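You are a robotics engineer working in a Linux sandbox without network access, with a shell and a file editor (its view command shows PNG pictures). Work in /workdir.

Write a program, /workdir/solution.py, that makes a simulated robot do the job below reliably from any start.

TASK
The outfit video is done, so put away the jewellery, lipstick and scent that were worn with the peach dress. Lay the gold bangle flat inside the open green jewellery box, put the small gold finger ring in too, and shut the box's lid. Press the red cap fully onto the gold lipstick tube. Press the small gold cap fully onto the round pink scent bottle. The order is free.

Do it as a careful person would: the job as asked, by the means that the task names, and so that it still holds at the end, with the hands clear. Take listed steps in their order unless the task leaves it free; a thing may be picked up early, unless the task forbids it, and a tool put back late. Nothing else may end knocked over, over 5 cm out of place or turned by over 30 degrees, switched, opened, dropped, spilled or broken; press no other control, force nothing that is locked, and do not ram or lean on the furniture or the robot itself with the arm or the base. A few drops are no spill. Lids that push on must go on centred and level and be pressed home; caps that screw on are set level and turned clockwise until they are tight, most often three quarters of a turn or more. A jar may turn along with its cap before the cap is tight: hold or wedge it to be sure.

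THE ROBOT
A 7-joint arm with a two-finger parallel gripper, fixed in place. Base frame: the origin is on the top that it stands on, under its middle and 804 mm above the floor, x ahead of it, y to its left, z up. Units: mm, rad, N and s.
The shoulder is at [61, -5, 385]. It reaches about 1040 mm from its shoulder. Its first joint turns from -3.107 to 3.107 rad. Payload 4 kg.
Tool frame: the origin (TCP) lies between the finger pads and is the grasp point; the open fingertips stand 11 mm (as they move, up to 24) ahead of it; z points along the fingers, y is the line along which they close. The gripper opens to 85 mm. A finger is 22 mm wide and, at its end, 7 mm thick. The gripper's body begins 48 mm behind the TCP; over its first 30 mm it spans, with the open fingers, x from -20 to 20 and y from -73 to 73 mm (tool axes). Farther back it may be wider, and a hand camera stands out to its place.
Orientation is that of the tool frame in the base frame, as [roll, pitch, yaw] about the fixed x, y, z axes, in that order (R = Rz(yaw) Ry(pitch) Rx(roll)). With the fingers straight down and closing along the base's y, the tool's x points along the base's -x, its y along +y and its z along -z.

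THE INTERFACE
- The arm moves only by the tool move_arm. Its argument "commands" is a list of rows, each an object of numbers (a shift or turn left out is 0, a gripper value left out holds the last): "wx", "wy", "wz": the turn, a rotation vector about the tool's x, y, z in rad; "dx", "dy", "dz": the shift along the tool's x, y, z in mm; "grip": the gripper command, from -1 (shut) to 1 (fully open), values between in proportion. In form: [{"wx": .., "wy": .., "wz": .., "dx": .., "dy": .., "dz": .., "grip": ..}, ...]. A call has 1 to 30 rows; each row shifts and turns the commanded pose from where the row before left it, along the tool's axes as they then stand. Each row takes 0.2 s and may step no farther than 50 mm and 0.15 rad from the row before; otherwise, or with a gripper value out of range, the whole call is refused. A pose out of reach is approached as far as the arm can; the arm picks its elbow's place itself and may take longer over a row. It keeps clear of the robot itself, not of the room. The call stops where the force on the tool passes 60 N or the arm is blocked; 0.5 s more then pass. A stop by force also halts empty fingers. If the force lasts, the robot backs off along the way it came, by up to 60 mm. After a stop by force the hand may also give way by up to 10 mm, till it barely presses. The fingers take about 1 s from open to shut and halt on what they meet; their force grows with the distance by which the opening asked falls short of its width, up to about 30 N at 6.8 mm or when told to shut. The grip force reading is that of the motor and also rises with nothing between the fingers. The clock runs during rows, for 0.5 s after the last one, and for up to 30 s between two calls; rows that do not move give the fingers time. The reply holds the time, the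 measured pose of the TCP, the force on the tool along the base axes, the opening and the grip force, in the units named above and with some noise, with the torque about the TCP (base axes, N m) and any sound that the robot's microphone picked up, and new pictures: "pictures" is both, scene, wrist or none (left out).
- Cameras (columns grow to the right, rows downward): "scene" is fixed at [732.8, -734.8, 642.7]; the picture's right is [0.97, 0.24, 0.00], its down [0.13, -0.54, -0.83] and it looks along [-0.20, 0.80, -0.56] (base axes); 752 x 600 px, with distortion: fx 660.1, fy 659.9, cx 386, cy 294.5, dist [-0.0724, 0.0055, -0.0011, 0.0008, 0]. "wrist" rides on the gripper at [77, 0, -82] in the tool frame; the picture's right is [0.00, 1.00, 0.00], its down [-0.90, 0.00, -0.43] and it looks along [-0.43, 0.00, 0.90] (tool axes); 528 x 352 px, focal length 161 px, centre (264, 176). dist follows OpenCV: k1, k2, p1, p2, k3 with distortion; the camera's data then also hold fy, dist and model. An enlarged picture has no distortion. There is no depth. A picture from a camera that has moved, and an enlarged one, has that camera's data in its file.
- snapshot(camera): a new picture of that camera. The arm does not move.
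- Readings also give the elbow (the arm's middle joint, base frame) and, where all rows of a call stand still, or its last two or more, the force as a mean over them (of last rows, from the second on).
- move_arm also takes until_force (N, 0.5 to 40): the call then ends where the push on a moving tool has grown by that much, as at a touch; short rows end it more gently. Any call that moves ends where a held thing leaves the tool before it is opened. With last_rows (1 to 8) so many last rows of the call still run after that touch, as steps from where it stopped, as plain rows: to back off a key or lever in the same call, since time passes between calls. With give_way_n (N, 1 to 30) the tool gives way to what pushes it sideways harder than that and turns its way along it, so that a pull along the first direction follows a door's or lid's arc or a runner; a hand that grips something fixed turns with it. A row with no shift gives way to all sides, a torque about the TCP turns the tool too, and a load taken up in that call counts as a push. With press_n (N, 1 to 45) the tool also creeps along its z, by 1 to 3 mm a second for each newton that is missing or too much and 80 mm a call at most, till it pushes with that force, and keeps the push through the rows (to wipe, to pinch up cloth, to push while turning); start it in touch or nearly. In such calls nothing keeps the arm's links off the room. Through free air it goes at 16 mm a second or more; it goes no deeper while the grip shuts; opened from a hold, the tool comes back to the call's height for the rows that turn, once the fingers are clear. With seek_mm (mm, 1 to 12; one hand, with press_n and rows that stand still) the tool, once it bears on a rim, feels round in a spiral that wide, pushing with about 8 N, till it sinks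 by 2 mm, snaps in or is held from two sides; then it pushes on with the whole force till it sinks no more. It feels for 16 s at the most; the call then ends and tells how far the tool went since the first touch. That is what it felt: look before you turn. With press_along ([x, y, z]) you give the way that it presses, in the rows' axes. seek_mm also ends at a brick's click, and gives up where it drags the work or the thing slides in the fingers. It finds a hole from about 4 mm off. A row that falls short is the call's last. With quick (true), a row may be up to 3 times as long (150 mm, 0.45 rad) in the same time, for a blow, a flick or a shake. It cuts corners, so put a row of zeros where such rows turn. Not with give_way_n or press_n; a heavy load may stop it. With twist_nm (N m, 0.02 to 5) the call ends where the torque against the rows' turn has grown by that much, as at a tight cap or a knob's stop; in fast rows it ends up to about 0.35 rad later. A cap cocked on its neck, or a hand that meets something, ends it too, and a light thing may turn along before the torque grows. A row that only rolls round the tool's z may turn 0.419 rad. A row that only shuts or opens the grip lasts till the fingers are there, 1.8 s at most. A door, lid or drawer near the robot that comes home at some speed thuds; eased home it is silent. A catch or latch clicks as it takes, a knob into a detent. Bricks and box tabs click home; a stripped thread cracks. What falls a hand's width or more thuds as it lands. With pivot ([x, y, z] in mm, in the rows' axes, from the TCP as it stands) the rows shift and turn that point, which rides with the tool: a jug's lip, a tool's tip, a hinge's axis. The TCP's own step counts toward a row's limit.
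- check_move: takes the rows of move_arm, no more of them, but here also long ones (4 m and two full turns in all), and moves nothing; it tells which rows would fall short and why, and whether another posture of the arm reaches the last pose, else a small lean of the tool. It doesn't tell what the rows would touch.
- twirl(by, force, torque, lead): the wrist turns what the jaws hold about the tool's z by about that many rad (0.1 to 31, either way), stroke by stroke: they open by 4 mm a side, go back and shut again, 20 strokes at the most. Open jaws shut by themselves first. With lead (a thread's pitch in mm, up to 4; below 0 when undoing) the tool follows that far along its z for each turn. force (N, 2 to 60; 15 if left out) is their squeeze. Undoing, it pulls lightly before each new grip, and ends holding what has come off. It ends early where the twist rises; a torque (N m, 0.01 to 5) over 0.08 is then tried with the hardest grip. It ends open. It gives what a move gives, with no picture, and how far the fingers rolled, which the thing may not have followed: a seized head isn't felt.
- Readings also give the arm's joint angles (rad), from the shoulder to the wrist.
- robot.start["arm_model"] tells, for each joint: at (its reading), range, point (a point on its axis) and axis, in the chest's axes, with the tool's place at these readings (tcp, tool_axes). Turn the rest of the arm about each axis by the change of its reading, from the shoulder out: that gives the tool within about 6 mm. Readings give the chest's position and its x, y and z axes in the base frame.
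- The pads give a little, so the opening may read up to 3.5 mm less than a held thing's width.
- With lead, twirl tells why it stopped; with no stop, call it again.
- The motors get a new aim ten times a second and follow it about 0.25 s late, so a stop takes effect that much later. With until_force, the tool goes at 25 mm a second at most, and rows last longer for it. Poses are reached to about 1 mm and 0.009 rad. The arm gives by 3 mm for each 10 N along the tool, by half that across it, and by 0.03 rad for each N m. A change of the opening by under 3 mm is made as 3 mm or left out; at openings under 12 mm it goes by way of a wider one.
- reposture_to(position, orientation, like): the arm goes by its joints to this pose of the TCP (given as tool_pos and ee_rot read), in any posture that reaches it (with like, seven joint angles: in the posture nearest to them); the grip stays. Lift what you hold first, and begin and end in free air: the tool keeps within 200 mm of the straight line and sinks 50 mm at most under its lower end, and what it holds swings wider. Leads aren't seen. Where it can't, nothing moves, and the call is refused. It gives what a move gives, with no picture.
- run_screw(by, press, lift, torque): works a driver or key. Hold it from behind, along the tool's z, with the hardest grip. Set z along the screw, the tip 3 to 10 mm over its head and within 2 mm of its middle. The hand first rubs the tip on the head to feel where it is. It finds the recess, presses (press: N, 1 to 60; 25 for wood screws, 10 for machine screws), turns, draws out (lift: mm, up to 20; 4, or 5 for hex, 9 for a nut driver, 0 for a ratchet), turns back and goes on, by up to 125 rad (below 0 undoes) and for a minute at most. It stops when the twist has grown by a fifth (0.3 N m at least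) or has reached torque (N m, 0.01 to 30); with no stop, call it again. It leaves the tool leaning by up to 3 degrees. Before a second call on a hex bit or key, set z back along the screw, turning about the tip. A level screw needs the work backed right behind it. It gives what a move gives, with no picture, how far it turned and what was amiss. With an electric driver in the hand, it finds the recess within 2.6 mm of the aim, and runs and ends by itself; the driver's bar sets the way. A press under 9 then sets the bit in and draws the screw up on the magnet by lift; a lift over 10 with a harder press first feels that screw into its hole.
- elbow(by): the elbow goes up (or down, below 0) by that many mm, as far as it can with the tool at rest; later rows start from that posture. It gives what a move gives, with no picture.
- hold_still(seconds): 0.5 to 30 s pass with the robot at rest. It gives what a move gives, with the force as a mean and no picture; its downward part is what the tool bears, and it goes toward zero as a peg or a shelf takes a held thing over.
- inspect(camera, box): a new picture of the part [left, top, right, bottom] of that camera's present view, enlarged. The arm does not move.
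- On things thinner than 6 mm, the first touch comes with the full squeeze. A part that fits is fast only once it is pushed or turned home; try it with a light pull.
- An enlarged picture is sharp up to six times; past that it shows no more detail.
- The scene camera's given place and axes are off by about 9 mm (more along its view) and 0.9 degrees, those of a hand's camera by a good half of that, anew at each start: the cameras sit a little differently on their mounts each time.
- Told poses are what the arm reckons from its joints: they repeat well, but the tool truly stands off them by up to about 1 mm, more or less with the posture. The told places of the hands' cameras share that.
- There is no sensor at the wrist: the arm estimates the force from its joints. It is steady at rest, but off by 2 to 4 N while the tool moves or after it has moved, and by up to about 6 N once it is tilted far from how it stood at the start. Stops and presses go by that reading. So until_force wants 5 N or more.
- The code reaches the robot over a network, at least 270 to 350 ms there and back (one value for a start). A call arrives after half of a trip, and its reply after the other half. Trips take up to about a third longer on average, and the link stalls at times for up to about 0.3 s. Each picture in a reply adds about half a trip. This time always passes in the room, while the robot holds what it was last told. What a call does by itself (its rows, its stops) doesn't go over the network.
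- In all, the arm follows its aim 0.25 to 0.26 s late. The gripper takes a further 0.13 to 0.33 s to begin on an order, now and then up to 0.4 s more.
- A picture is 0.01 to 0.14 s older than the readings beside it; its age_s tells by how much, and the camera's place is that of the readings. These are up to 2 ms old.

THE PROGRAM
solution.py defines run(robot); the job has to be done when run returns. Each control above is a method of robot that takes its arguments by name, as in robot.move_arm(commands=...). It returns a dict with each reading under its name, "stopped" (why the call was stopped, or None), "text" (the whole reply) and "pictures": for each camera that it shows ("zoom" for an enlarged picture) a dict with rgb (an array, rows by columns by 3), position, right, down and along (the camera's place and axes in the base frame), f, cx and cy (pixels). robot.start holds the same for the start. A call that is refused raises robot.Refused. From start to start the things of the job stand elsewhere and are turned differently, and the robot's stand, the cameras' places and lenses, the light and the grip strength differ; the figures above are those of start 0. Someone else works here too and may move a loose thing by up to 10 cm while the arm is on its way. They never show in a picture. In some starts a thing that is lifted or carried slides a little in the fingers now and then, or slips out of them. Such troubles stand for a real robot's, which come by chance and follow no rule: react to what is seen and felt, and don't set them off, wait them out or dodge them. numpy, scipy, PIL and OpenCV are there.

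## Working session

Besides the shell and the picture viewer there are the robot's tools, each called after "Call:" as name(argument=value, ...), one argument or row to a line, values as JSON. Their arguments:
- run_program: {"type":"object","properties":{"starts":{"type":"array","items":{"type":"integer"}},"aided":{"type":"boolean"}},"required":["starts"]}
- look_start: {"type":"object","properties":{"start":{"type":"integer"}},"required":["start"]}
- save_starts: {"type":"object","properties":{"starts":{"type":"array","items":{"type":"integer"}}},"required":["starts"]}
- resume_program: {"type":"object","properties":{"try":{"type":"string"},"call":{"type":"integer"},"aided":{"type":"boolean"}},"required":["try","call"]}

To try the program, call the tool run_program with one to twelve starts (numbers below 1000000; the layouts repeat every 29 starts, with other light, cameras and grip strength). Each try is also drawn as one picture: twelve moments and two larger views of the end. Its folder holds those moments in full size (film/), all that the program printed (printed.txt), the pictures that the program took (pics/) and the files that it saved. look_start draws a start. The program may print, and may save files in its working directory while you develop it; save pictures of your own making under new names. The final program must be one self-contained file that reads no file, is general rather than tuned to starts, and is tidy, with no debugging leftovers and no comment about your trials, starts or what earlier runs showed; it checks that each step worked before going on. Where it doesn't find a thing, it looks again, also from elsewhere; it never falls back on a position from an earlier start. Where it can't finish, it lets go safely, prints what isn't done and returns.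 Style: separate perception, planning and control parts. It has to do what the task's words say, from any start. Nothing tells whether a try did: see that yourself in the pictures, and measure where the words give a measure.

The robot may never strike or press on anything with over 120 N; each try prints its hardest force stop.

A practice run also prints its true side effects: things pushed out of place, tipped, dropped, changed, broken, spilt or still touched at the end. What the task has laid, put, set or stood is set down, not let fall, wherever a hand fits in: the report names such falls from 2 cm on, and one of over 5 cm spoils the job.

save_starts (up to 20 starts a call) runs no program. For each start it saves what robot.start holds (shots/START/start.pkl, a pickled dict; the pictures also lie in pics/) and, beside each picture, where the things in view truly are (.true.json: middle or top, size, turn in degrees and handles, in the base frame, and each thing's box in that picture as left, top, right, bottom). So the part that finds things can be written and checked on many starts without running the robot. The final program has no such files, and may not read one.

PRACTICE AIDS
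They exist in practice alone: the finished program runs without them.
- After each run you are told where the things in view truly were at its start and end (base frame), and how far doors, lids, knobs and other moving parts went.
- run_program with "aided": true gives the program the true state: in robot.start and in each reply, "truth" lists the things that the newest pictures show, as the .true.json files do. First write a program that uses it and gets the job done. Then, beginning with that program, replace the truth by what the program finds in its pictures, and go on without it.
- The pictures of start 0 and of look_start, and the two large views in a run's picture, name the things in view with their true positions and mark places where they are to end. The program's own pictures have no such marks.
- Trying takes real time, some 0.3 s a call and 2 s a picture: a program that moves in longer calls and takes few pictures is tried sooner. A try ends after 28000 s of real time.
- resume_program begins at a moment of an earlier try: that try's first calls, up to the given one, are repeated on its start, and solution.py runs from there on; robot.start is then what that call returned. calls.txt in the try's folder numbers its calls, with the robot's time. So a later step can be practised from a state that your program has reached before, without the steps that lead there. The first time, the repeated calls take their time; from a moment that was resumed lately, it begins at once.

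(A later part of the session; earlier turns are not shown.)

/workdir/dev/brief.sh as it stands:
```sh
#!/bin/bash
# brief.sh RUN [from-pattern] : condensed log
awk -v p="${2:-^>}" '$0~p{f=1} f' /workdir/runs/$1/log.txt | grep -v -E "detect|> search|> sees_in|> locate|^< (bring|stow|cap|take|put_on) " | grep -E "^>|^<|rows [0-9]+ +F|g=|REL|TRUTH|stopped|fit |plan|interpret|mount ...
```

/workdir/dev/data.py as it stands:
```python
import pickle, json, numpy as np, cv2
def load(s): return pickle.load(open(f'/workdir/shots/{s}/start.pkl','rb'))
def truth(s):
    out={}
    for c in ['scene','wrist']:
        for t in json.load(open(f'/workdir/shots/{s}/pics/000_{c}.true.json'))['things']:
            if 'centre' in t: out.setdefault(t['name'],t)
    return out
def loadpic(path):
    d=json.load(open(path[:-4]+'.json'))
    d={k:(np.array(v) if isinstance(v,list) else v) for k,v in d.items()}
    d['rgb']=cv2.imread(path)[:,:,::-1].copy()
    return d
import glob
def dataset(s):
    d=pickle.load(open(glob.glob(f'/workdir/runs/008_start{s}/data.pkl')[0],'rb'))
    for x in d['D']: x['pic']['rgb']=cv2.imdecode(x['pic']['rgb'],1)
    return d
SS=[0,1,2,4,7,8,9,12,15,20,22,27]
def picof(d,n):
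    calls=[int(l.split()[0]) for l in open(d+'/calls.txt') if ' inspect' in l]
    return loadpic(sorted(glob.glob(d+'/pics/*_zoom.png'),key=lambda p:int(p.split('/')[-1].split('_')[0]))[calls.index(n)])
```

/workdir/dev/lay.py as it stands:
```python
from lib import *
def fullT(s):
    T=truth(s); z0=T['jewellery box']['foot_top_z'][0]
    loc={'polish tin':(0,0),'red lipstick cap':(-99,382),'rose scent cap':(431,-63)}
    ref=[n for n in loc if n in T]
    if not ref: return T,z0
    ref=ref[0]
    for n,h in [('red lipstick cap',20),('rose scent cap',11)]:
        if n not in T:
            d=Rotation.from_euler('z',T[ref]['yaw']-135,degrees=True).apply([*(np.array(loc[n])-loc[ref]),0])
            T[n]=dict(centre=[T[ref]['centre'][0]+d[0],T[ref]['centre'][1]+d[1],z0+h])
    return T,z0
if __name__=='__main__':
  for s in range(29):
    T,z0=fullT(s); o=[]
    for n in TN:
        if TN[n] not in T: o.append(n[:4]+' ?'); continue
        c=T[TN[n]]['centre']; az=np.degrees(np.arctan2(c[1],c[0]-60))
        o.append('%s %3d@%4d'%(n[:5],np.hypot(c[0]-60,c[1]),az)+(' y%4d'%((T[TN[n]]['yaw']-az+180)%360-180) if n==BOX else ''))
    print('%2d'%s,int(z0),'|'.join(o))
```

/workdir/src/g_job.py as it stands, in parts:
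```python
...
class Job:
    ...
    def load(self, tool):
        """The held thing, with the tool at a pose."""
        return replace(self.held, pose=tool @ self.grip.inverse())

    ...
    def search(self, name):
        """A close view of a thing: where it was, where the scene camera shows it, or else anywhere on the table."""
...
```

View /tmp/m.png

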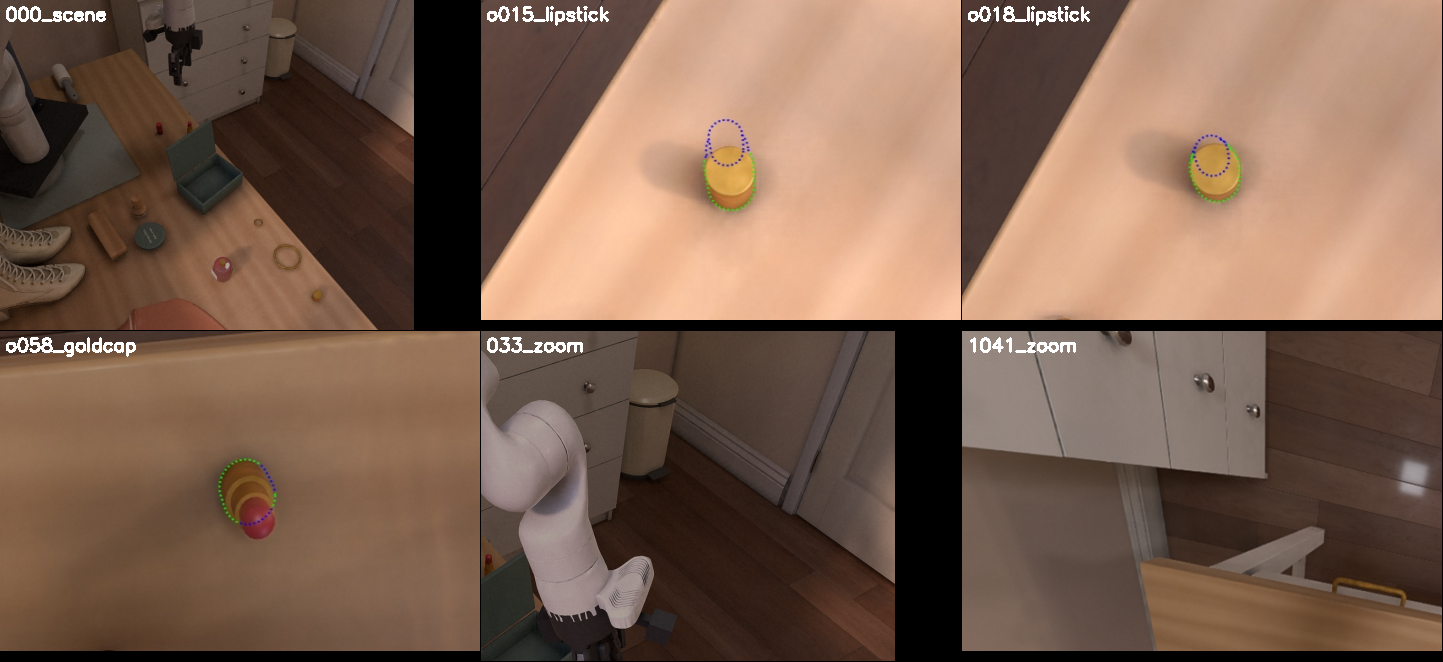

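```bash
cd /workdir && cat > dev/sups.py <<'EOF'
import re,sys,glob,collections
import numpy as np
S=collections.defaultdict(list)
for d in sorted(sum([glob.glob(p) for p in sys.argv[1:]],[])):
    ctx=None
    for l in open(d+'/log.txt'):
        if l.startswith('> '): ctx=l.split()[1]
        m=re.search(r'#(\d+) fit (.*?) (\d) sup (\S+) .*?(ERR \[([^\]]*)\]|$)',l)
        if m and 'INHAND' not in l and ctx in('search','measure','calibrate'):
            e=np.array(m.group(6).split(),float) if m.group(6) else None
            ok='?' if e is None else 'T' if np.hypot(*e[:2])<16 else 'F'
            S[(ctx,m.group(2),ok)].append((float(m.group(4)),d[5:].replace('_start','_'),int(m.group(1))))
for k in sorted(S):
    v=sorted(S[k],reverse=k[2]!='T'); print(k,len(v),' '.join('%.2f(%s#%d)'%x for x in v[:5]))
EOF
python dev/sups.py 'runs/02[3-9]_start*' | cut -c1-220; head -22 runs/029_start139/calls.txt | cut -c1-150; cat runs/029_start139/pics/013_zoom.json | head -c 600
```

```text
('calibrate', 'bangle', 'T') 36 0.89(024_100#43) 0.89(024_100#49) 0.89(028_129#44) 0.90(024_100#45) 0.90(028_127#40)
('calibrate', 'gold cap', 'F') 12 0.99(024_110#119) 0.96(024_110#121) 0.96(024_110#117) 0.91(024_110#133) 0.63(024_110#137)
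('calibrate', 'ring', 'T') 722 0.96(023_44#38) 0.96(023_55#35) 0.96(023_55#37) 0.96(024_102#33) 0.96(024_103#31)
('measure', 'bangle', 'T') 60 0.87(023_32#69) 0.87(024_101#76) 0.87(025_113#74) 0.88(023_29#69) 0.88(024_103#70)
('measure', 'gold cap', '?') 12 0.45(029_139#1325) 0.45(029_139#907) 0.44(029_139#1252) 0.44(029_139#881) 0.44(029_139#585)
('measure', 'gold cap', 'T') 60 0.90(023_31#278) 0.94(025_103#279) 0.96(024_103#259) 0.96(028_130#252) 0.98(024_100#254)
('measure', 'jewellery box', 'T') 250 0.53(025_114#193) 0.53(029_143#155) 0.54(029_140#195) 0.55(024_111#159) 0.56(025_113#157)
('measure', 'lipstick', 'T') 74 0.85(024_102#199) 0.87(028_124#670) 0.88(023_37#170) 0.88(028_124#254) 0.88(028_124#381)
('measure', 'red cap', 'T') 80 0.03(024_110#863) 0.04(024_110#844) 0.05(024_110#350) 0.05(024_110#388) 0.05(024_110#528)
('measure', 'ring', 'F') 1 0.00(024_110#724)
('measure', 'ring', 'T') 72 0.95(024_100#115) 0.96(025_112#147) 0.97(028_126#120) 0.98(023_29#105) 0.98(023_31#131)
('measure', 'scent bottle', 'F') 3 0.00(029_136#251) 0.00(028_133#246) 0.00(025_116#265)
('measure', 'scent bottle', 'T') 85 0.00(024_110#440) 0.01(024_110#401) 0.01(024_110#600) 0.01(024_110#626) 0.01(024_110#902)
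('search', 'bangle', 'T') 126 0.85(024_110#141) 0.89(024_109#21) 0.90(023_44#28) 0.90(024_100#59) 0.90(024_106#56)
('search', 'gold cap', '?') 40 0.66(029_139#891) 0.65(029_139#864) 0.65(029_139#494) 0.64(029_139#1262) 0.63(029_139#1308)
('search', 'gold cap', 'F') 13 0.83(024_110#47) 0.74(024_110#630) 0.72(024_110#880) 0.72(024_110#604) 0.72(024_110#405)
('search', 'gold cap', 'T') 130 0.46(024_110#27) 0.46(024_110#37) 0.48(024_110#24) 0.48(024_110#34) 0.74(023_56#25)
('search', 'jewellery box', 'T') 281 0.47(024_110#279) 0.47(024_110#468) 0.48(024_110#773) 0.49(024_110#9) 0.55(024_110#713)
('search', 'lipstick', 'F') 49 0.52(029_139#18) 0.43(029_139#211) 0.42(029_139#15) 0.37(029_139#215) 0.36(029_139#387)
('search', 'lipstick', 'T') 138 0.73(024_110#795) 0.74(024_110#320) 0.74(024_110#557) 0.75(024_110#15) 0.75(024_110#377)
('search', 'red cap', '?') 1 0.85(028_126#26)
('search', 'red cap', 'T') 146 0.52(024_110#18) 0.58(024_110#848) 0.59(024_110#532) 0.59(024_110#572) 0.59(024_110#829)
('search', 'ring', 'F') 18 0.37(024_110#111) 0.35(028_123#37) 0.34(024_110#97) 0.34(024_110#65) 0.30(028_123#23)
('search', 'ring', 'T') 186 0.92(023_56#28) 0.98(023_33#101) 0.98(023_52#28) 0.98(023_56#89) 0.98(024_100#29)
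('search', 'scent bottle', 'T') 153 0.71(024_110#422) 0.71(024_110#595) 0.71(024_110#871) 0.72(024_110#396) 0.72(024_110#409)
1 0.2 s inspect
2 0.7 s inspect
3 1.2 s inspect
4 1.7 s inspect
5 9.0 s move_arm
6 15.9 s move_arm
7 17.1 s move_arm
8 17.4 s inspect
9 18.9 s inspect
10 22.6 s move_arm
11 23.0 s inspect
12 23.5 s inspect
13 26.8 s move_arm
14 27.1 s inspect
15 27.6 s inspect
16 29.7 s move_arm
17 30.0 s inspect
18 30.5 s inspect
19 36.8 s move_arm
20 37.1 s inspect
21 37.6 s inspect
22 43.3 s move_armcat: runs/029_start139/pics/013_zoom.json: No such file or directory
```

```bash
cd /workdir && python dev/sups.py 'runs/02[3589]_start*' 'runs/024_start10*' | grep -E "search|measure" | cut -c1-200; ls runs/029_start139/pics | sort -n | head -40 | tr '\n' ' '; cat runs/029_start139/pics/001_zoom.json
```

```text
('measure', 'bangle', 'T') 58 0.87(023_32#69) 0.87(024_101#76) 0.87(025_113#74) 0.88(023_29#69) 0.88(024_103#70)
('measure', 'gold cap', '?') 12 0.45(029_139#1325) 0.45(029_139#907) 0.44(029_139#1252) 0.44(029_139#881) 0.44(029_139#585)
('measure', 'gold cap', 'T') 59 0.90(023_31#278) 0.94(025_103#279) 0.96(024_103#259) 0.96(028_130#252) 0.98(024_100#254)
('measure', 'jewellery box', 'T') 244 0.53(025_114#193) 0.53(029_143#155) 0.54(029_140#195) 0.56(025_113#157) 0.58(025_112#190)
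('measure', 'lipstick', 'T') 61 0.85(024_102#199) 0.87(028_124#670) 0.88(023_37#170) 0.88(028_124#254) 0.88(028_124#381)
('measure', 'red cap', 'T') 67 0.73(028_124#579) 0.79(028_124#677) 0.80(023_52#166) 0.82(029_134#197) 0.84(028_124#388)
('measure', 'ring', 'T') 71 0.95(024_100#115) 0.96(025_112#147) 0.97(028_126#120) 0.98(023_29#105) 0.98(023_31#131)
('measure', 'scent bottle', 'F') 3 0.00(029_136#251) 0.00(028_133#246) 0.00(025_116#265)
('measure', 'scent bottle', 'T') 72 0.75(024_102#287) 0.76(023_44#336) 0.78(024_109#241) 0.79(028_128#243) 0.79(029_138#247)
('search', 'bangle', 'T') 117 0.89(024_109#21) 0.90(023_44#28) 0.90(024_100#59) 0.90(024_106#56) 0.90(024_107#22)
('search', 'gold cap', '?') 40 0.66(029_139#891) 0.65(029_139#864) 0.65(029_139#494) 0.64(029_139#1262) 0.63(029_139#1308)
('search', 'gold cap', 'T') 119 0.74(023_56#25) 0.91(023_31#266) 0.95(025_103#264) 0.95(025_119#29) 0.95(028_123#54)
('search', 'jewellery box', 'T') 258 0.59(024_103#178) 0.59(024_103#353) 0.59(024_103#418) 0.61(025_119#105) 0.61(029_143#9)
('search', 'lipstick', 'F') 49 0.52(029_139#18) 0.43(029_139#211) 0.42(029_139#15) 0.37(029_139#215) 0.36(029_139#387)
('search', 'lipstick', 'T') 118 0.86(023_37#16) 0.88(023_37#166) 0.89(024_102#15) 0.90(023_30#16) 0.90(028_124#16)
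('search', 'red cap', '?') 1 0.85(028_126#26)
('search', 'red cap', 'T') 126 0.79(024_108#184) 0.82(029_137#197) 0.86(024_108#19) 0.86(029_135#180) 0.88(029_134#19)
('search', 'ring', 'F') 5 0.35(028_123#37) 0.30(028_123#23) 0.29(028_123#50) 0.25(028_123#26) 0.22(028_123#49)
('search', 'ring', 'T') 119 0.92(023_56#28) 0.98(023_33#101) 0.98(023_52#28) 0.98(023_56#89) 0.98(024_100#29)
('search', 'scent bottle', 'T') 133 0.77(023_44#19) 0.80(024_109#236) 0.82(024_109#12) 0.86(023_55#13) 0.95(023_44#332)
000_scene.json 000_scene.png 000_wrist.json 000_wrist.png 001_zoom.json 001_zoom.png 002_zoom.json 002_zoom.png 003_zoom.json 003_zoom.png 004_zoom.json 004_zoom.png 010_zoom.json 010_zoom.png 011_zoom.json 011_zoom.png 014_zoom.json 014_zoom.png 015_zoom.json 015_zoom.png 017_zoom.json 017_zoom.png 018_zoom.json 018_zoom.png 021_zoom.json 021_zoom.png 022_zoom.json 022_zoom.png 025_zoom.json 025_zoom.png 026_zoom.json 026_zoom.png 029_zoom.json 029_zoom.png 030_zoom.json 030_zoom.png 031_zoom.json 031_zoom.png 032_zoom.json 032_zoom.png {"position": [701.9, -553.6, 838.9], "right": [0.9762, 0.217, 0.0], "down": [0.1646, -0.7407, -0.6514], "along": [-0.1413, 0.6359, -0.7588], "f": 1163.8, "cx": 702.5, "cy": 534.8, "age_s": 0.087}
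```

```bash
cd /workdir && dev/brief.sh 029_start144 "stow ring" | cut -c1-200 | grep -vE "INHAND|plan plan_" | head -40;  grep -E "TRUTH" runs/029_start144/log.txt | head; echo ======; dev/brief.sh 029_start142 "stow ring" | cut -c1-200 | grep -vE "INHAND" | head -40
```

```text
> stow ring #99
 #103 fit ring 1 sup 0.99 [665.5 -56.95 -4.97] moved [-0.2 -0.07 -0.98] ERR [ 0.5 0.05 -1.07] tilt 0
> draw_out #103
> bring ring jewellery box #103
 #107 fit jewellery box 1 sup 0.70 [383.33 66.08 -3.27] moved [ 2.22 -2.07 0.72] rot [0. 0. 6.02] lid 99.8 ERR [0.33 0.08 0.73] tilt 0
> measure jewellery box #107
 #112 fit jewellery box 2 sup 0.75 [382.5 66.27 -4.05] moved [-0.57 0.26 -0.07] rot [0. 0. 0.25] lid 100.2 ERR [-0.5 0.27 -0.05] tilt 0
> take #112
 #113 t 238.9 rows 1 g=-0.11 [352.6, 85.2, 241.0] [3.142, 0.176, -2.412] f [1.3, 0.9, -0.5] w 38.4 
> measure ring #113
 #119 fit ring 2 sup 1.00 [666.13 -56.94 -3.52] moved [ 0.01 -0.06 0.47] ERR [1.13 0.06 0.38] tilt 0
 #123 fit ring 1 sup 1.00 [665.88 -57.33 -3.82] moved [-0.25 -0.39 -0.3 ] ERR [ 0.88 -0.33 0.08] tilt 0
 #124 t 258.5 rows 5 F [666.2, -57.4, 19.3] [3.137, 0.002, 0.269] f [-2.6, -0.1, 1.7] w 38.4 stopped in row 5: the force on the tool changed by as much as was asked
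 #125 t 260.1 rows 1 g=-1.00 [666.9, -57.3, 20.5] [3.137, 0.0, 0.269] f [-0.2, 1.5, 2.7] w 24.0 
 #128 REL ring [-1.15 -0.25 22.7 ] believed [-0.34 1.12 22.19] tilt 1 
 #131 REL ring [104.55 150.6 904.86] believed [-0.34 1.12 22.19] tilt 66 SLID
 #131 t 274.0 rows 15 [434.5, 198.7, 135.9] [3.134, 0.002, 1.751] f [0.3, -0.1, -0.2] w 0.0 thud stopped in row 2: the held thing left the tool
> withdraw #131
> stow ring #131
 #132 TRUTH ring [571.0, 328.0, -768.0] (#131) -> [589.0, 219.0, -788.0] tilt 139
 #133 TRUTH ring [589.0, 219.0, -788.0] (#132) -> [641.0, 210.0, -802.0] tilt 180
 #135 interpret None
 #136 interpret None
 #171 interpret None
 #172 interpret None
 #173 interpret None
 #187 interpret None
 #188 interpret None
 #195 interpret None
 #196 interpret None
 #197 interpret None
 #210 interpret None
 #211 interpret None
 #212 interpret None
< search SETBACK the ring is not to be seen
< locate SETBACK the ring is not to be seen
> withdraw #212
> stow ring #212
 #242 interpret None
 #243 interpret None
   #132 TRUTH ring [571.0, 328.0, -768.0] (#131) -> [589.0, 219.0, -788.0] tilt 139
   #133 TRUTH ring [589.0, 219.0, -788.0] (#132) -> [641.0, 210.0, -802.0] tilt 180
======
> stow ring #95
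 #99 fit ring 1 sup 1.00 [504.83 93.19 -5.34] moved [-0.63 -0.21 -1.29] ERR [ 0.83 0.19 -1.44] tilt 0
> draw_out #99
> bring ring jewellery box #99
 #103 fit jewellery box 1 sup 0.79 [465.42 -11.59 -9.1 ] moved [-2.62 0.09 -5.05] rot [0. 0. 1.76] lid 100.7 ERR [-1.58 -0.59 -5.1 ] tilt 0
 plan plan_transfer [505.33 93.29 19.96] twist 0.32 tilt 0 span 458 
 plan plan_transfer [459.08 -0.73 25.96] twist 0.82 tilt 0 span 402 
> measure jewellery box #103
 #108 fit jewellery box 2 sup 0.76 [468.33 -10.34 -3.51] moved [-0.52 -0.19 0.54] rot [0. 0. 0.04] lid 100.5 ERR [1.33 0.66 0.49] tilt 0
 plan plan_transfer [505.33 93.29 19.96] twist 0.32 tilt 0 span 458 
 plan plan_transfer [459.08 -0.73 26.5 ] twist 0.82 tilt 0 span 402 
> take #108
 #109 t 203.0 rows 1 g=-0.11 [485.9, -48.0, 244.4] [-3.14, 0.0, 0.812] f [-0.2, 0.5, 0.9] w 37.9 
> measure ring #109
 #114 fit ring 2 sup 0.99 [505.46 93.23 -3.46] moved [ 0.13 -0.06 0.59] ERR [1.46 0.23 0.44] tilt 0
 #117 fit ring 1 sup 0.99 [505.4 93.2 -3.86] moved [-0.05 -0.04 -0.39] ERR [1.4 0.2 0.04] tilt 0
 #118 t 215.9 rows 6 F [504.0, 92.8, 19.1] [-3.137, 0.003, 0.522] f [-0.3, 0.7, 2.0] w 37.7 stopped in row 6: the force on the tool changed by as much as was asked
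 #119 t 217.5 rows 1 g=-1.00 [505.1, 92.6, 20.2] [-3.138, 0.002, 0.522] f [0.7, -0.9, 2.3] w 22.3 
 #122 REL ring [-0.45 -0.2 22.3 ] believed [-0.46 -0.13 21.76] tilt 0 
 #125 fit jewellery box 1 sup 0.56 [467.36 -11.24 -3.86] moved [-0.97 -0.9 -0.35] rot [ 0. 0. -0.83] lid 100.5 ERR [ 0.36 -0.24 0.14] tilt 0
 #127 REL ring [ 3.06 -3.04 70.31] believed [-0.46 -0.13 21.76] tilt 180 SLID
 #127 t 228.5 rows 9 [459.0, -1.5, 74.3] [-3.141, -0.003, 0.815] f [1.6, 0.2, 0.4] w 0.0 stopped in row 9: the held thing left the tool
> withdraw #127
> stow ring #128
 #132 interpret (array([458.35, 3.61, -0.48]), 'axis', array([0., 0., 1.]), 'ERR [-0.65 0.61 -4.48] tilt 180')
 #138 interpret (array([459.77, 3.69, 3.45]), 'axis', array([0., 0., 1.]), 'ERR [ 0.77 0.69 -0.55] tilt 180')
> lay_again #138
> is_stowed ring #138
 #143 interpret (array([459.92, 4.03, 4.11]), 'axis', array([0., 0., 1.]), 'ERR [0.92 1.03 0.11] tilt 180')
> withdraw #143
> shut_lid jewellery box #143
 #147 fit jewellery box 1 sup 0.81 [465.22 -11.5 -8.92] moved [-2.18 -0.05 -4.87] rot [0. 0. 1.84] lid 100.7 ERR [-1.78 -0.5 -4.92] tilt 0
> is_stowed bangle #147
 #152 interpret (array([459.6 , -1.15, 5.33]), 'axis', array([0., 0., 1.]), 'ERR [1.6 0.85 0.33] tilt 0')
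> is_stowed ring #152
 #157 interpret (array([460.4 , 3.68, 4.48]), 'axis', array([0., 0., 1.]), 'ERR [1.4 0.68 0.48] tilt 180')
 #158 t 275.6 rows 1 g=-0.29 [458.1, -34.6, 141.3] [3.136, 0.175, -0.026] f [0.1, 0.9, 0.7] w 30.0 
> measure jewellery box #158
 #163 fit jewellery box 2 sup 0.68 [468.26 -10.62 -3.43] moved [0.46 0.13 0.62] rot [ 0. 0. -0.01] lid 100.1 ERR [1.26 0.38 0.57] tilt 0
 #166 fit jewellery box 1 sup 0.83 [468.58 -10.78 -3.73] moved [ 0.32 -0.16 -0.3 ] rot [0. 0. 0.05] lid 100.1 ERR [1.58 0.22 0.27] tilt 0
```

```bash
cd /workdir && grep -E "^   #12[4-9] |^   #13[01] " runs/029_start144/log.txt | cut -c1-220; echo; grep -E "^   #12[1-8] " runs/029_start142/log.txt | cut -c1-220
```

```text
   #124 t 258.5 rows 5  F [666.2, -57.4, 19.3] [3.137, 0.002, 0.269] f [-2.6, -0.1, 1.7] w 38.4 q [-0.1  1.2 -0.1  1.2  0.1  0.8  0.3]  stopped in row 5: the force on the tool changed by as much as was asked; the command
   #125 t 260.1 rows 1 g=-1.00  [666.9, -57.3, 20.5] [3.137, 0.0, 0.269] f [-0.2, 1.5, 2.7] w 24.0 q [-0.1  1.2 -0.1  1.2  0.1  0.8  0.3]  
   #127 fit ring 1 sup 0.94 [-0.34  1.1  24.09] moved [0.   0.36 0.  ] rot [0. 0. 0.]  INHAND
   #127 fit ring 1 sup 1.00 [-0.52  1.09 23.91] moved [-0.19 -0.01 -0.18] rot [-0.12  0.29 -0.5 ]  INHAND
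   #128 REL ring [-1.15 -0.25 22.7 ] believed [-0.34  1.12 22.19] tilt 1 
   #128 t 262.4 rows 1   [665.1, -57.0, 37.7] [-3.14, -0.004, 0.26] f [0.5, -0.2, -0.6] w 24.0 q [-0.2  1.1 -0.1  1.2  0.1  0.8  0.3]  
   #129 watch jewellery box here 0.79 off 2 there 0.79 off 2 
   #129 watch scent bottle here 0.01 off 21 there 0.01 off 202 
   #129 watch lipstick here 0.67 off 3 there 0.67 off 3 
   #129 watch red cap here 0.65 off 1 there 0.65 off 1 
   #130 t 272.9 rows 30   [445.8, 199.9, 136.7] [-3.142, 0.004, 1.63] f [0.4, 1.2, 0.2] w 24.0 q [ 0.2  0.7 -0.4  1.9  0.5  0.6  0.7]  
   #131 REL ring [104.55 150.6  904.86] believed [-0.34  1.12 22.19] tilt 66 SLID
   #131 t 274.0 rows 15   [434.5, 198.7, 135.9] [3.134, 0.002, 1.751] f [0.3, -0.1, -0.2] w 0.0 q [ 0.2  0.7 -0.4  1.9  0.5  0.6  0.8] thud stopped in row 2: the held thing left the tool; the commanded pose is now the me

   #121 fit ring 1 sup 0.99 [-0.46 -0.13 23.66] moved [0.  0.2 0. ] rot [0. 0. 0.]  INHAND
   #121 fit ring 1 sup 1.00 [-0.5  -0.08 23.99] moved [-0.05  0.04  0.33] rot [-0.07  0.43 -0.06]  INHAND
   #122 REL ring [-0.45 -0.2  22.3 ] believed [-0.46 -0.13 21.76] tilt 0 
   #122 t 219.6 rows 1   [504.6, 93.0, 38.3] [-3.137, 0.003, 0.524] f [0.7, -0.5, -1.4] w 22.3 q [ 0.3  0.9  0.1  1.8 -0.2  0.4  0.5]  
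   #123 watch jewellery box here 0.63 off 6 there 0.63 off 6 
   #123 watch scent bottle here 0.41 off 10 there 0.41 off 10 
   #123 watch lipstick here 0.12 off 17 there 0.12 off 27 
   #123 watch red cap here 0.43 off 8 there 0.43 off 8 
   #124 t 224.9 rows 17   [573.0, -73.2, 74.6] [3.136, -0.002, 0.815] f [0.2, -0.3, 0.6] w 22.3 q [-0.1  0.9  0.   1.6  0.   0.6  1. ]  
   #125 fit jewellery box 1 sup 0.56 [467.36 -11.24  -3.86] moved [-0.97 -0.9  -0.35] rot [ 0.    0.   -0.83] lid 100.5 ERR [ 0.36 -0.24  0.14] tilt 0
   #126 fit ring 1 sup 1.00 [-0.6  -0.07 24.11] moved [-0.07  0.01  0.12] rot [ 0.05 -0.86 -0.14]  INHAND
   #127 REL ring [ 3.06 -3.04 70.31] believed [-0.46 -0.13 21.76] tilt 180 SLID
   #127 t 228.5 rows 9   [459.0, -1.5, 74.3] [-3.141, -0.003, 0.815] f [1.6, 0.2, 0.4] w 0.0 q [ 0.   0.8  0.   2.  -0.   0.3  0.9]  stopped in row 9: the held thing left the tool; the commanded pose is now the measured 
   #128 t 229.7 rows 2   [458.3, -1.4, 100.1] [-3.14, -0.003, 0.815] f [1.4, 0.3, 0.5] w 0.0 q [ 0.   0.7  0.   2.  -0.   0.4  0.9]  
```

View /workdir/runs/029_start144/pics/000_scene.png

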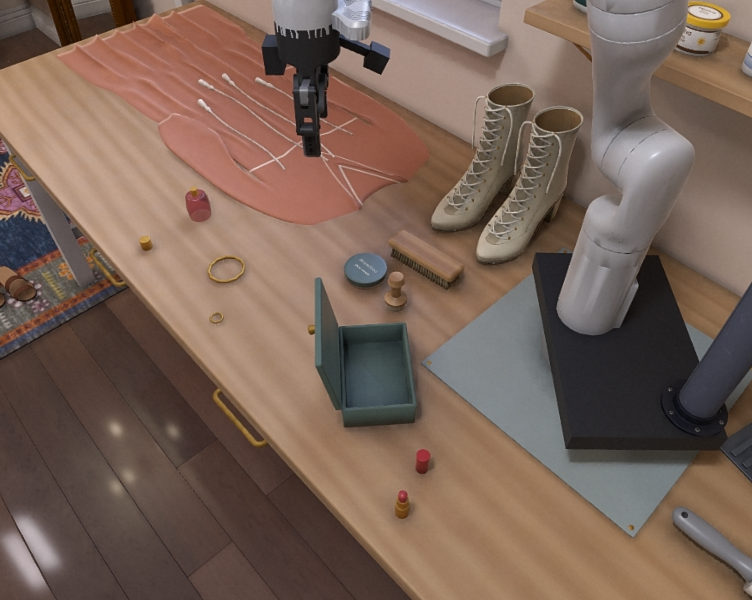

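```bash
cd /workdir && cat > dev/drops.py <<'EOF'
import re,sys,glob
import numpy as np
for d in sorted(sum([glob.glob(p) for p in sys.argv[1:]],[])):
    try: L=open(d+'/log.txt').read().split('\n')
    except: continue
    name=None; prev=None
    for i,l in enumerate(L):
        m=re.search(r'REL (.*?) \[',l)
        if m: name=m.group(1)
        m=re.search(r'#(\d+) t (\S+) rows (\d+) \S* +F? ?\[([^\]]*)\]',l)
        if m:
            p=np.array(eval('['+m.group(4)+']'))
            if 'left the tool' in l:
                rest=None
                for k in L[i:]:
                    r=re.search(r'interpret \(array\(\[([^\]]*)\]',k)
                    if r: rest=np.array(eval('['+r.group(1)+']')); break
                    if k.startswith('> take'): break
                row=re.search(r'in row (\d+)',l).group(1)
                print(d[5:],name,'row %s/%s'%(row,m.group(3)),'at',p,'moving',(p-prev).round(),'rest',None if rest is None else (rest.round(),'scatter %.0f'%np.hypot(*(rest-p)[:2])))
            prev=p
EOF
python dev/drops.py 'runs/01[0-9]_start*' 'runs/02[0-9]_start*' | cut -c1-200
```

```text
010_start12 None row 7/22 at [601.3 246.9 156.2] moving [-45.  31. 115.] rest None
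010_start20 None row 16/21 at [404.1  79.2 218.9] moving [-96.  94.  40.] rest None
016_start20 ring row 18/28 at [384.6  62.3 273. ] moving [ 25.  81. 174.] rest (array([371.,  41.,   5.]), 'scatter 25')
016_start5 ring row 13/30 at [ 563.4 -113.6  106.1] moving [-117.   16.   67.] rest (array([578., -96.,  -3.]), 'scatter 23')
016_start5 ring row 6/30 at [551.6 -85.3 105.8] moving [-26.  10.  69.] rest (array([538., -62.,  -3.]), 'scatter 27')
016_start5 ring row 4/4 at [623.   12.   95.6] moving [-1.  0. 70.] rest (array([614.,  21.,  -0.]), 'scatter 13')
017_start15 bangle row 1/1 at [618.1 -70.7  29.1] moving [ 2. -1.  4.] rest None
017_start15 bangle row 1/1 at [616.6 -72.9  29.6] moving [ 1. -2.  5.] rest None
017_start5 ring row 7/30 at [ 622.3 -132.4  106. ] moving [-57.  -3.  68.] rest (array([ 646., -134.,   -4.]), 'scatter 24')
018_start12 ring row 1/1 at [646.  220.6  40.7] moving [-2.  1. 15.] rest None
018_start12 ring row 1/1 at [633.8 214.6  42.6] moving [-2. -1. 16.] rest None
018_start12 ring row 1/1 at [639.4 226.6  26.6] moving [-0. -0.  1.] rest None
018_start12 ring row 3/7 at [651.1 242.9  34.5] moving [ -0.   0. -10.] rest None
018_start12 ring row 1/1 at [658.1 242.5  40.6] moving [-1. -2. 15.] rest None
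019_start10 red cap row 3/3 at [385.  216.4  89.5] moving [ 0.  1. 54.] rest (array([410., 235.,   6.]), 'scatter 31')
019_start13 red cap row 5/12 at [291.2 242.7 120.6] moving [-24.  26.  30.] rest (array([300., 226.,  16.]), 'scatter 19')
019_start15 bangle row 1/1 at [620.3 -70.4  29.1] moving [ 2. -0.  4.] rest None
019_start15 bangle row 1/1 at [626.4 -71.7  30. ] moving [ 2. -1.  5.] rest None
019_start15 bangle row 1/1 at [611.8 -74.9  28.6] moving [ 2. -1.  4.] rest None
019_start15 bangle row 1/1 at [612.6 -75.1  29. ] moving [ 1. -1.  5.] rest None
019_start15 ring row 22/30 at [475.3 -22.7 177.5] moving [-142.   52.  135.] rest (array([1075., -159.,   14.]), 'scatter 615')
019_start8 ring row 13/23 at [563.7 145.4 140.6] moving [174.  69. 100.] rest (array([548., 184.,   1.]), 'scatter 42')
020_start15 ring row 4/4 at [555.8 107.4  77. ] moving [  4.  11. -97.] rest (array([551.,  96.,   1.]), 'scatter 13')
020_start18 bangle row 1/1 at [ 729.  -330.2   42.2] moving [-3.  2. 14.] rest (array([ 758., -318.,    2.]), 'scatter 32')
020_start18 ring row 10/30 at [429.9 -99.9 110.2] moving [48. 24. 68.] rest (array([431., -93.,   2.]), 'scatter 7')
020_start19 ring row 7/9 at [376.4 238.  150.7] moving [ 80.  43. -63.] rest (array([328., 231.,  -3.]), 'scatter 48')
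020_start19 ring row 1/1 at [317.5 219.8  38.6] moving [-2. -1.  3.] rest (array([331., 231.,  -3.]), 'scatter 17')
021_start12 ring row 4/27 at [645.7 216.3 172.7] moving [ -1.   1. 131.] rest (array([655., 208.,   1.]), 'scatter 13')
021_start12 ring row 1/1 at [655.1 208.3  41.9] moving [-0.  1. 18.] rest (array([684., 224.,   2.]), 'scatter 33')
021_start12 ring row 11/12 at [378.9 383.2  35.4] moving [ -0.   3. -42.] rest (array([377., 382.,   8.]), 'scatter 2')
023_start29 ring row 1/1 at [632.6 -16.1  36.5] moving [-0.  0. 16.] rest (array([634., -16.,  -3.]), 'scatter 1')
023_start31 ring row 20/22 at [405.4 304.1 105.6] moving [-109.   65.   68.] rest (array([440., 265.,  -3.]), 'scatter 53')
023_start31 ring row 11/23 at [387.1 264.7 107.1] moving [-52.   1.  71.] rest (array([395., 262.,  -3.]), 'scatter 8')
023_start44 red cap row 4/16 at [942.7 -20.4 122.2] moving [-28.  -2.  30.] rest (array([815., -36.,  10.]), 'scatter 129')
024_start103 ring row 7/8 at [427.7  20.3  71.8] moving [-51. -65.  -1.] rest (array([446.,  42.,   9.]), 'scatter 28')
024_start105 ring row 29/29 at [552.1  27.8  78.5] moving [165. 147.  37.] rest (array([590.,  33.,   1.]), 'scatter 39')
024_start106 ring row 28/30 at [309.2 200.1 217.1] moving [-199.  377.  180.] rest (array([310., 186.,  -3.]), 'scatter 15')
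025_start103 ring row 4/12 at [389.  -17.   56.5] moving [  1.   0. -17.] rest (array([393., -16.,   2.]), 'scatter 4')
025_start110 ring row 19/19 at [517.5 -56.5  90.2] moving [-195.  -33.   54.] rest (array([ 555., -161.,   -4.]), 'scatter 112')
025_start110 ring row 9/11 at [524.3 -71.4 105. ] moving [-30.  89.  68.] rest (array([ 521., -114.,   -4.]), 'scatter 42')
025_start112 ring row 5/22 at [567.1  34.9 105.4] moving [-28.  36.  68.] rest (array([588.,  -1.,  -3.]), 'scatter 42')
025_start114 ring row 1/10 at [674.9   3.6  38.3] moving [-0.  0.  1.] rest (array([670.,  -4.,  -3.]), 'scatter 9')
028_start124 ring row 18/27 at [602.7 133.7 140.8] moving [211.  57. 100.] rest (array([631., 106.,   0.]), 'scatter 40')
028_start124 ring row 4/13 at [653.  104.8 109.7] moving [23. -2. 68.] rest (array([680., 108.,   1.]), 'scatter 28')
028_start124 red cap row 7/7 at [918.2  58.6 114.5] moving [-53.  79.  22.] rest (array([817.,  65.,   9.]), 'scatter 102')
028_start124 red cap row 5/30 at [525.3  57.9 125.2] moving [40.  2. 32.] rest (array([493., 186.,   9.]), 'scatter 132')
028_start127 ring row 11/16 at [578.8   6.7 106.6] moving [-132.  178.   70.] rest (array([640., -58.,  -2.]), 'scatter 89')
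028_start129 ring row 8/12 at [587.7  19.4  37.7] moving [ -1.   1. -36.] rest (array([588.,  17.,   0.]), 'scatter 2')
029_start140 ring row 17/25 at [583.5 -65.6 106.9] moving [-81. -21.  71.] rest (array([627., -60.,  -3.]), 'scatter 43')
029_start142 ring row 9/9 at [459.   -1.5  74.3] moving [-114.   72.   -0.] rest (array([458.,   4.,  -0.]), 'scatter 5')
029_start144 ring row 2/15 at [434.5 198.7 135.9] moving [-11.  -1.  -1.] rest (array([333., 444.,   9.]), 'scatter 266')
```

```bash
cd /workdir/dev && ls *.py | tr '\n' ' '; cat plan1.py; sed -n 1,200p /workdir/runs/029_start144/log.txt | grep -E "plan plan" | tail -4; python - <<'EOF'
import json,numpy as np
j=json.load(open('/workdir/runs/029_start144/pics/000_scene.json'))
for px in [(0,135),(130,290),(290,470),(415,598)]:
    r=np.array(j['along'])+np.array(j['right'])*(px[0]-j['cx'])/j['f']+np.array(j['down'])*(px[1]-j['cy'])/j['f']
    p=np.array(j['position']); q=p+r*(-4-p[2])/r[2]; print(q.round(),q[0]+q[1])
EOF
```

```text
base.py cal1.py cal2.py conf1.py crops.py data.py dbg15.py debug.py det1.py dims.py dims2.py draw1.py draw2.py drops.py edit.py elb1.py elb2.py exp_drop.py exp_head.py exp_hold.py exp_tilt.py geo.py hooktest.py inhand2.py int1.py lay.py lib.py map1.py mont.py mont2.py plan1.py plan2.py rims.py shelf.py summ.py sup.py sups.py tile.py tilt1.py v1.py v2.py watch1.py from lay import *
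import time
seat=Pose(np.array([77,0,-81.5]),np.array([[0,1,0],[-.9027,0,-.4301],[-.4301,0,.9027]]).T)
eye=View(np.zeros((352,528,3),np.uint8),seat,161,(264,176))
for s in eval(sys.argv[1]):
    T,z0=fullT(s); th={n:true_thing(T,n,z0) for n in TN if TN[n] in T}; t0=time.time(); o=[]
    oth=lambda *x:[t for n,t in th.items() if n not in x]
    d=lambda v:'%4.1f/%2d'%(twist_of(v.pose),np.degrees(np.arccos(min(1,-v.pose.R[2,2]))))
    for n in (BANGLE,RING,BOX,RED_CAP,GOLD_CAP):
        if n not in th: continue
        try:
            if n==BOX: th[BOX]=replace(th[BOX],lid=0); continue
            base=SOCKETS[n].base if n in SOCKETS else BOX
            spots=floor_spots(th[BOX],th[BANGLE] if n==RING else None) if base==BOX else [(0,th[base].pose.shifted(UP*SOCKETS[n].home))]
            r1=Room.among(z0,oth(n)); r2=Room.among(z0,oth(n,*(HOOPS if base==BOX else [base]))); v=plan_transfer(th[n],r1,spots,r2)[0]
            grip=th[n].pose.inverse()@v.pose; c,w=plan_placing(n,grip,th[n].middle,spots,r2); body=carried_body(n,grip)
            scr=hand_screens(round(HOLDS[n].width))+Thing(n,grip.inverse()).screens(); pts=th[base].landmark()
            shown=lambda p: shown_share(eye,scr,p.local(pts))
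            off=gate_offsets(w.hover,body,th[BOX]) if base==BOX else [45*bearing(a) for a in SPINS[::3]]
            route=lambda p:plan_route(v.hover,twist_of(v.hover),p,body,Room.among(z0,oth(n)),th[BOX] if n in HOOPS else None)
            gate=plan_lookout(w.hover,off,v.hover,lambda p:3*max(0,0.7-shown(p))+route(p)[0],body,r2)
            rt=route(gate)[1]; ps=np.array([(p@grip.inverse()).p for p in [v.hover]+rt])
            o.append('len %3d top %3d out %3d shown %.1f'%(np.linalg.norm(np.diff(ps,axis=0),axis=1).sum(),ps[:,2].max(),outside(th[BOX],ps).min(),shown(gate)))
            if len(sys.argv)>2:
                q=lambda p:tuple(np.round([450-p[1]*.7,720-p[0]*.7]).astype(int).tolist())
                if n==BANGLE:
                    im=np.full((760,800,3),255,np.uint8); cv2.putText(im,str(s),(10,40),0,1.2,(0,0,0),2)
                    for t in th.values():
                        for _,pp in t.parts(): cv2.polylines(im,[cv2.convexHull(np.array([q(p) for p in pp]))],True,(0,0,0))
                    cv2.circle(im,q(SHOULDER),int(200*.7),(200,200,200)); cv2.circle(im,q(SHOULDER),int(720*.7),(200,200,200))
                c={BANGLE:(255,0,0),RING:(0,0,255)}.get(n,(0,160,0)); cv2.polylines(im,[np.array([q(p) for p in ps])],False,c,2)
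                for p in [v.hover]+rt[::3]: cv2.line(im,q(p.p),q(p.p+p.R[:,0]*30),c,1)
                cv2.imwrite('/tmp/r%02d.png'%s,im)
            th[n]=Thing(n,w.pose@grip.inverse())
            if base!=BOX: o[-1]+=' push '+d(plan_pushing(th[n],r2))
        except Setback as e: o.append(n+' FAIL '+str(e))
    print('%2d'%s,' | '.join(o),'%.0fs'%(time.time()-t0))
   plan plan_transfer [665.69 -56.97  20.02] twist 0.36 tilt 0 span 611 
   plan plan_transfer [379.78  79.22  26.02] twist -2.76 tilt 0 span 333 
   plan plan_transfer [665.69 -56.97  20.02] twist 0.36 tilt 0 span 611 
   plan plan_transfer [379.79  79.2   25.96] twist -2.75 tilt 0 span 333 
[1322. -589.   -4.] 732.3574168437465
[ 850. -107.   -4.] 742.913361387964
[506. 231.  -4.] 736.8235175016723
[326. 394.  -4.] 719.3296972438736
```

```bash
cd /workdir/dev && cat lay.py lib.py | head -60; sed -n 1,40p map1.py
```

```text
from lib import *
def fullT(s):
    T=truth(s); z0=T['jewellery box']['foot_top_z'][0]
    loc={'polish tin':(0,0),'red lipstick cap':(-99,382),'rose scent cap':(431,-63)}
    ref=[n for n in loc if n in T]
    if not ref: return T,z0
    ref=ref[0]
    for n,h in [('red lipstick cap',20),('rose scent cap',11)]:
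        if n not in T:
            d=Rotation.from_euler('z',T[ref]['yaw']-135,degrees=True).apply([*(np.array(loc[n])-loc[ref]),0])
            T[n]=dict(centre=[T[ref]['centre'][0]+d[0],T[ref]['centre'][1]+d[1],z0+h])
    return T,z0
if __name__=='__main__':
  for s in range(29):
    T,z0=fullT(s); o=[]
    for n in TN:
        if TN[n] not in T: o.append(n[:4]+' ?'); continue
        c=T[TN[n]]['centre']; az=np.degrees(np.arctan2(c[1],c[0]-60))
        o.append('%s %3d@%4d'%(n[:5],np.hypot(c[0]-60,c[1]),az)+(' y%4d'%((T[TN[n]]['yaw']-az+180)%360-180) if n==BOX else ''))
    print('%2d'%s,int(z0),'|'.join(o))
import sys,glob; sys.path.insert(0,'/workdir/dev')
exec(''.join(open(f).read() for f in sorted(glob.glob('/workdir/src/[a-z]_*.py'))))
from data import *
TN={BANGLE:'bangle',RING:'ring',BOX:'jewellery box',LIPSTICK:'red lipstick',RED_CAP:'red lipstick cap',BOTTLE:'rose scent bottle',GOLD_CAP:'rose scent cap'}
def true_thing(T,n,z0):
    t=T[TN[n]]; return Thing(n,Pose(np.array([*t['centre'][:2],z0],float),turn([0,0,np.radians(t['yaw']) if n==BOX else 0])))
def remounted(camera, mount): return camera @ Pose(mount[:3], turn(mount[3:]))
def overlay(view,things,zoom=1):
    im=cv2.resize(view.rgb,None,fx=zoom,fy=zoom,interpolation=cv2.INTER_CUBIC)
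    for t in things:
        o=trace(view,t,2.5,())
        if not o: continue
        px=view.project(t.points()); pts=px[o.ends[:,0]]*(1-o.along[:,None])+px[o.ends[:,1]]*o.along[:,None]
        for p,s in zip(pts,o.seen): cv2.circle(im,tuple(np.round(((p+.5)*zoom-.5)*16).astype(int)),8,(0,255,0) if s else (0,0,255),-1,cv2.LINE_AA,4)
    return im[:,:,::-1].copy()
from lay import *
s=int(sys.argv[1])
T,z0=fullT(s); th={n:true_thing(T,n,z0) for n in TN if TN[n] in T}; box=th[BOX]
room=Room.among(z0,[t for n,t in th.items() if n not in HOOPS]); spots=floor_spots(box)
print('layout',s)
for x in (90,80,67,33,0,-33,-67):
    o=''
    for y in (-100,-92.2,-57,0,57,92.2,100):
        inside=abs(x)<34 and abs(y)<58
        r=Thing(RING,level(box.pose.apply([x,y,BOX_FLOOR*inside])))
        if inside:
            v=plan_transfer(r,room,[(0,r.pose)],room)
        else:
            v=plan_drawing(r,room)
            if v: o+=' H%2d'%round(np.degrees(np.arccos(-v[0].pose.R[2,2]))); continue
            v=plan_transfer(r,room,spots,room)
        o+='   X' if not v else '%4s'%(('i' if inside else '')+str(round(np.degrees(np.arccos(min(1,-v[0].pose.R[2,2]))))))
    print('%4d'%x,o,flush=True)
```

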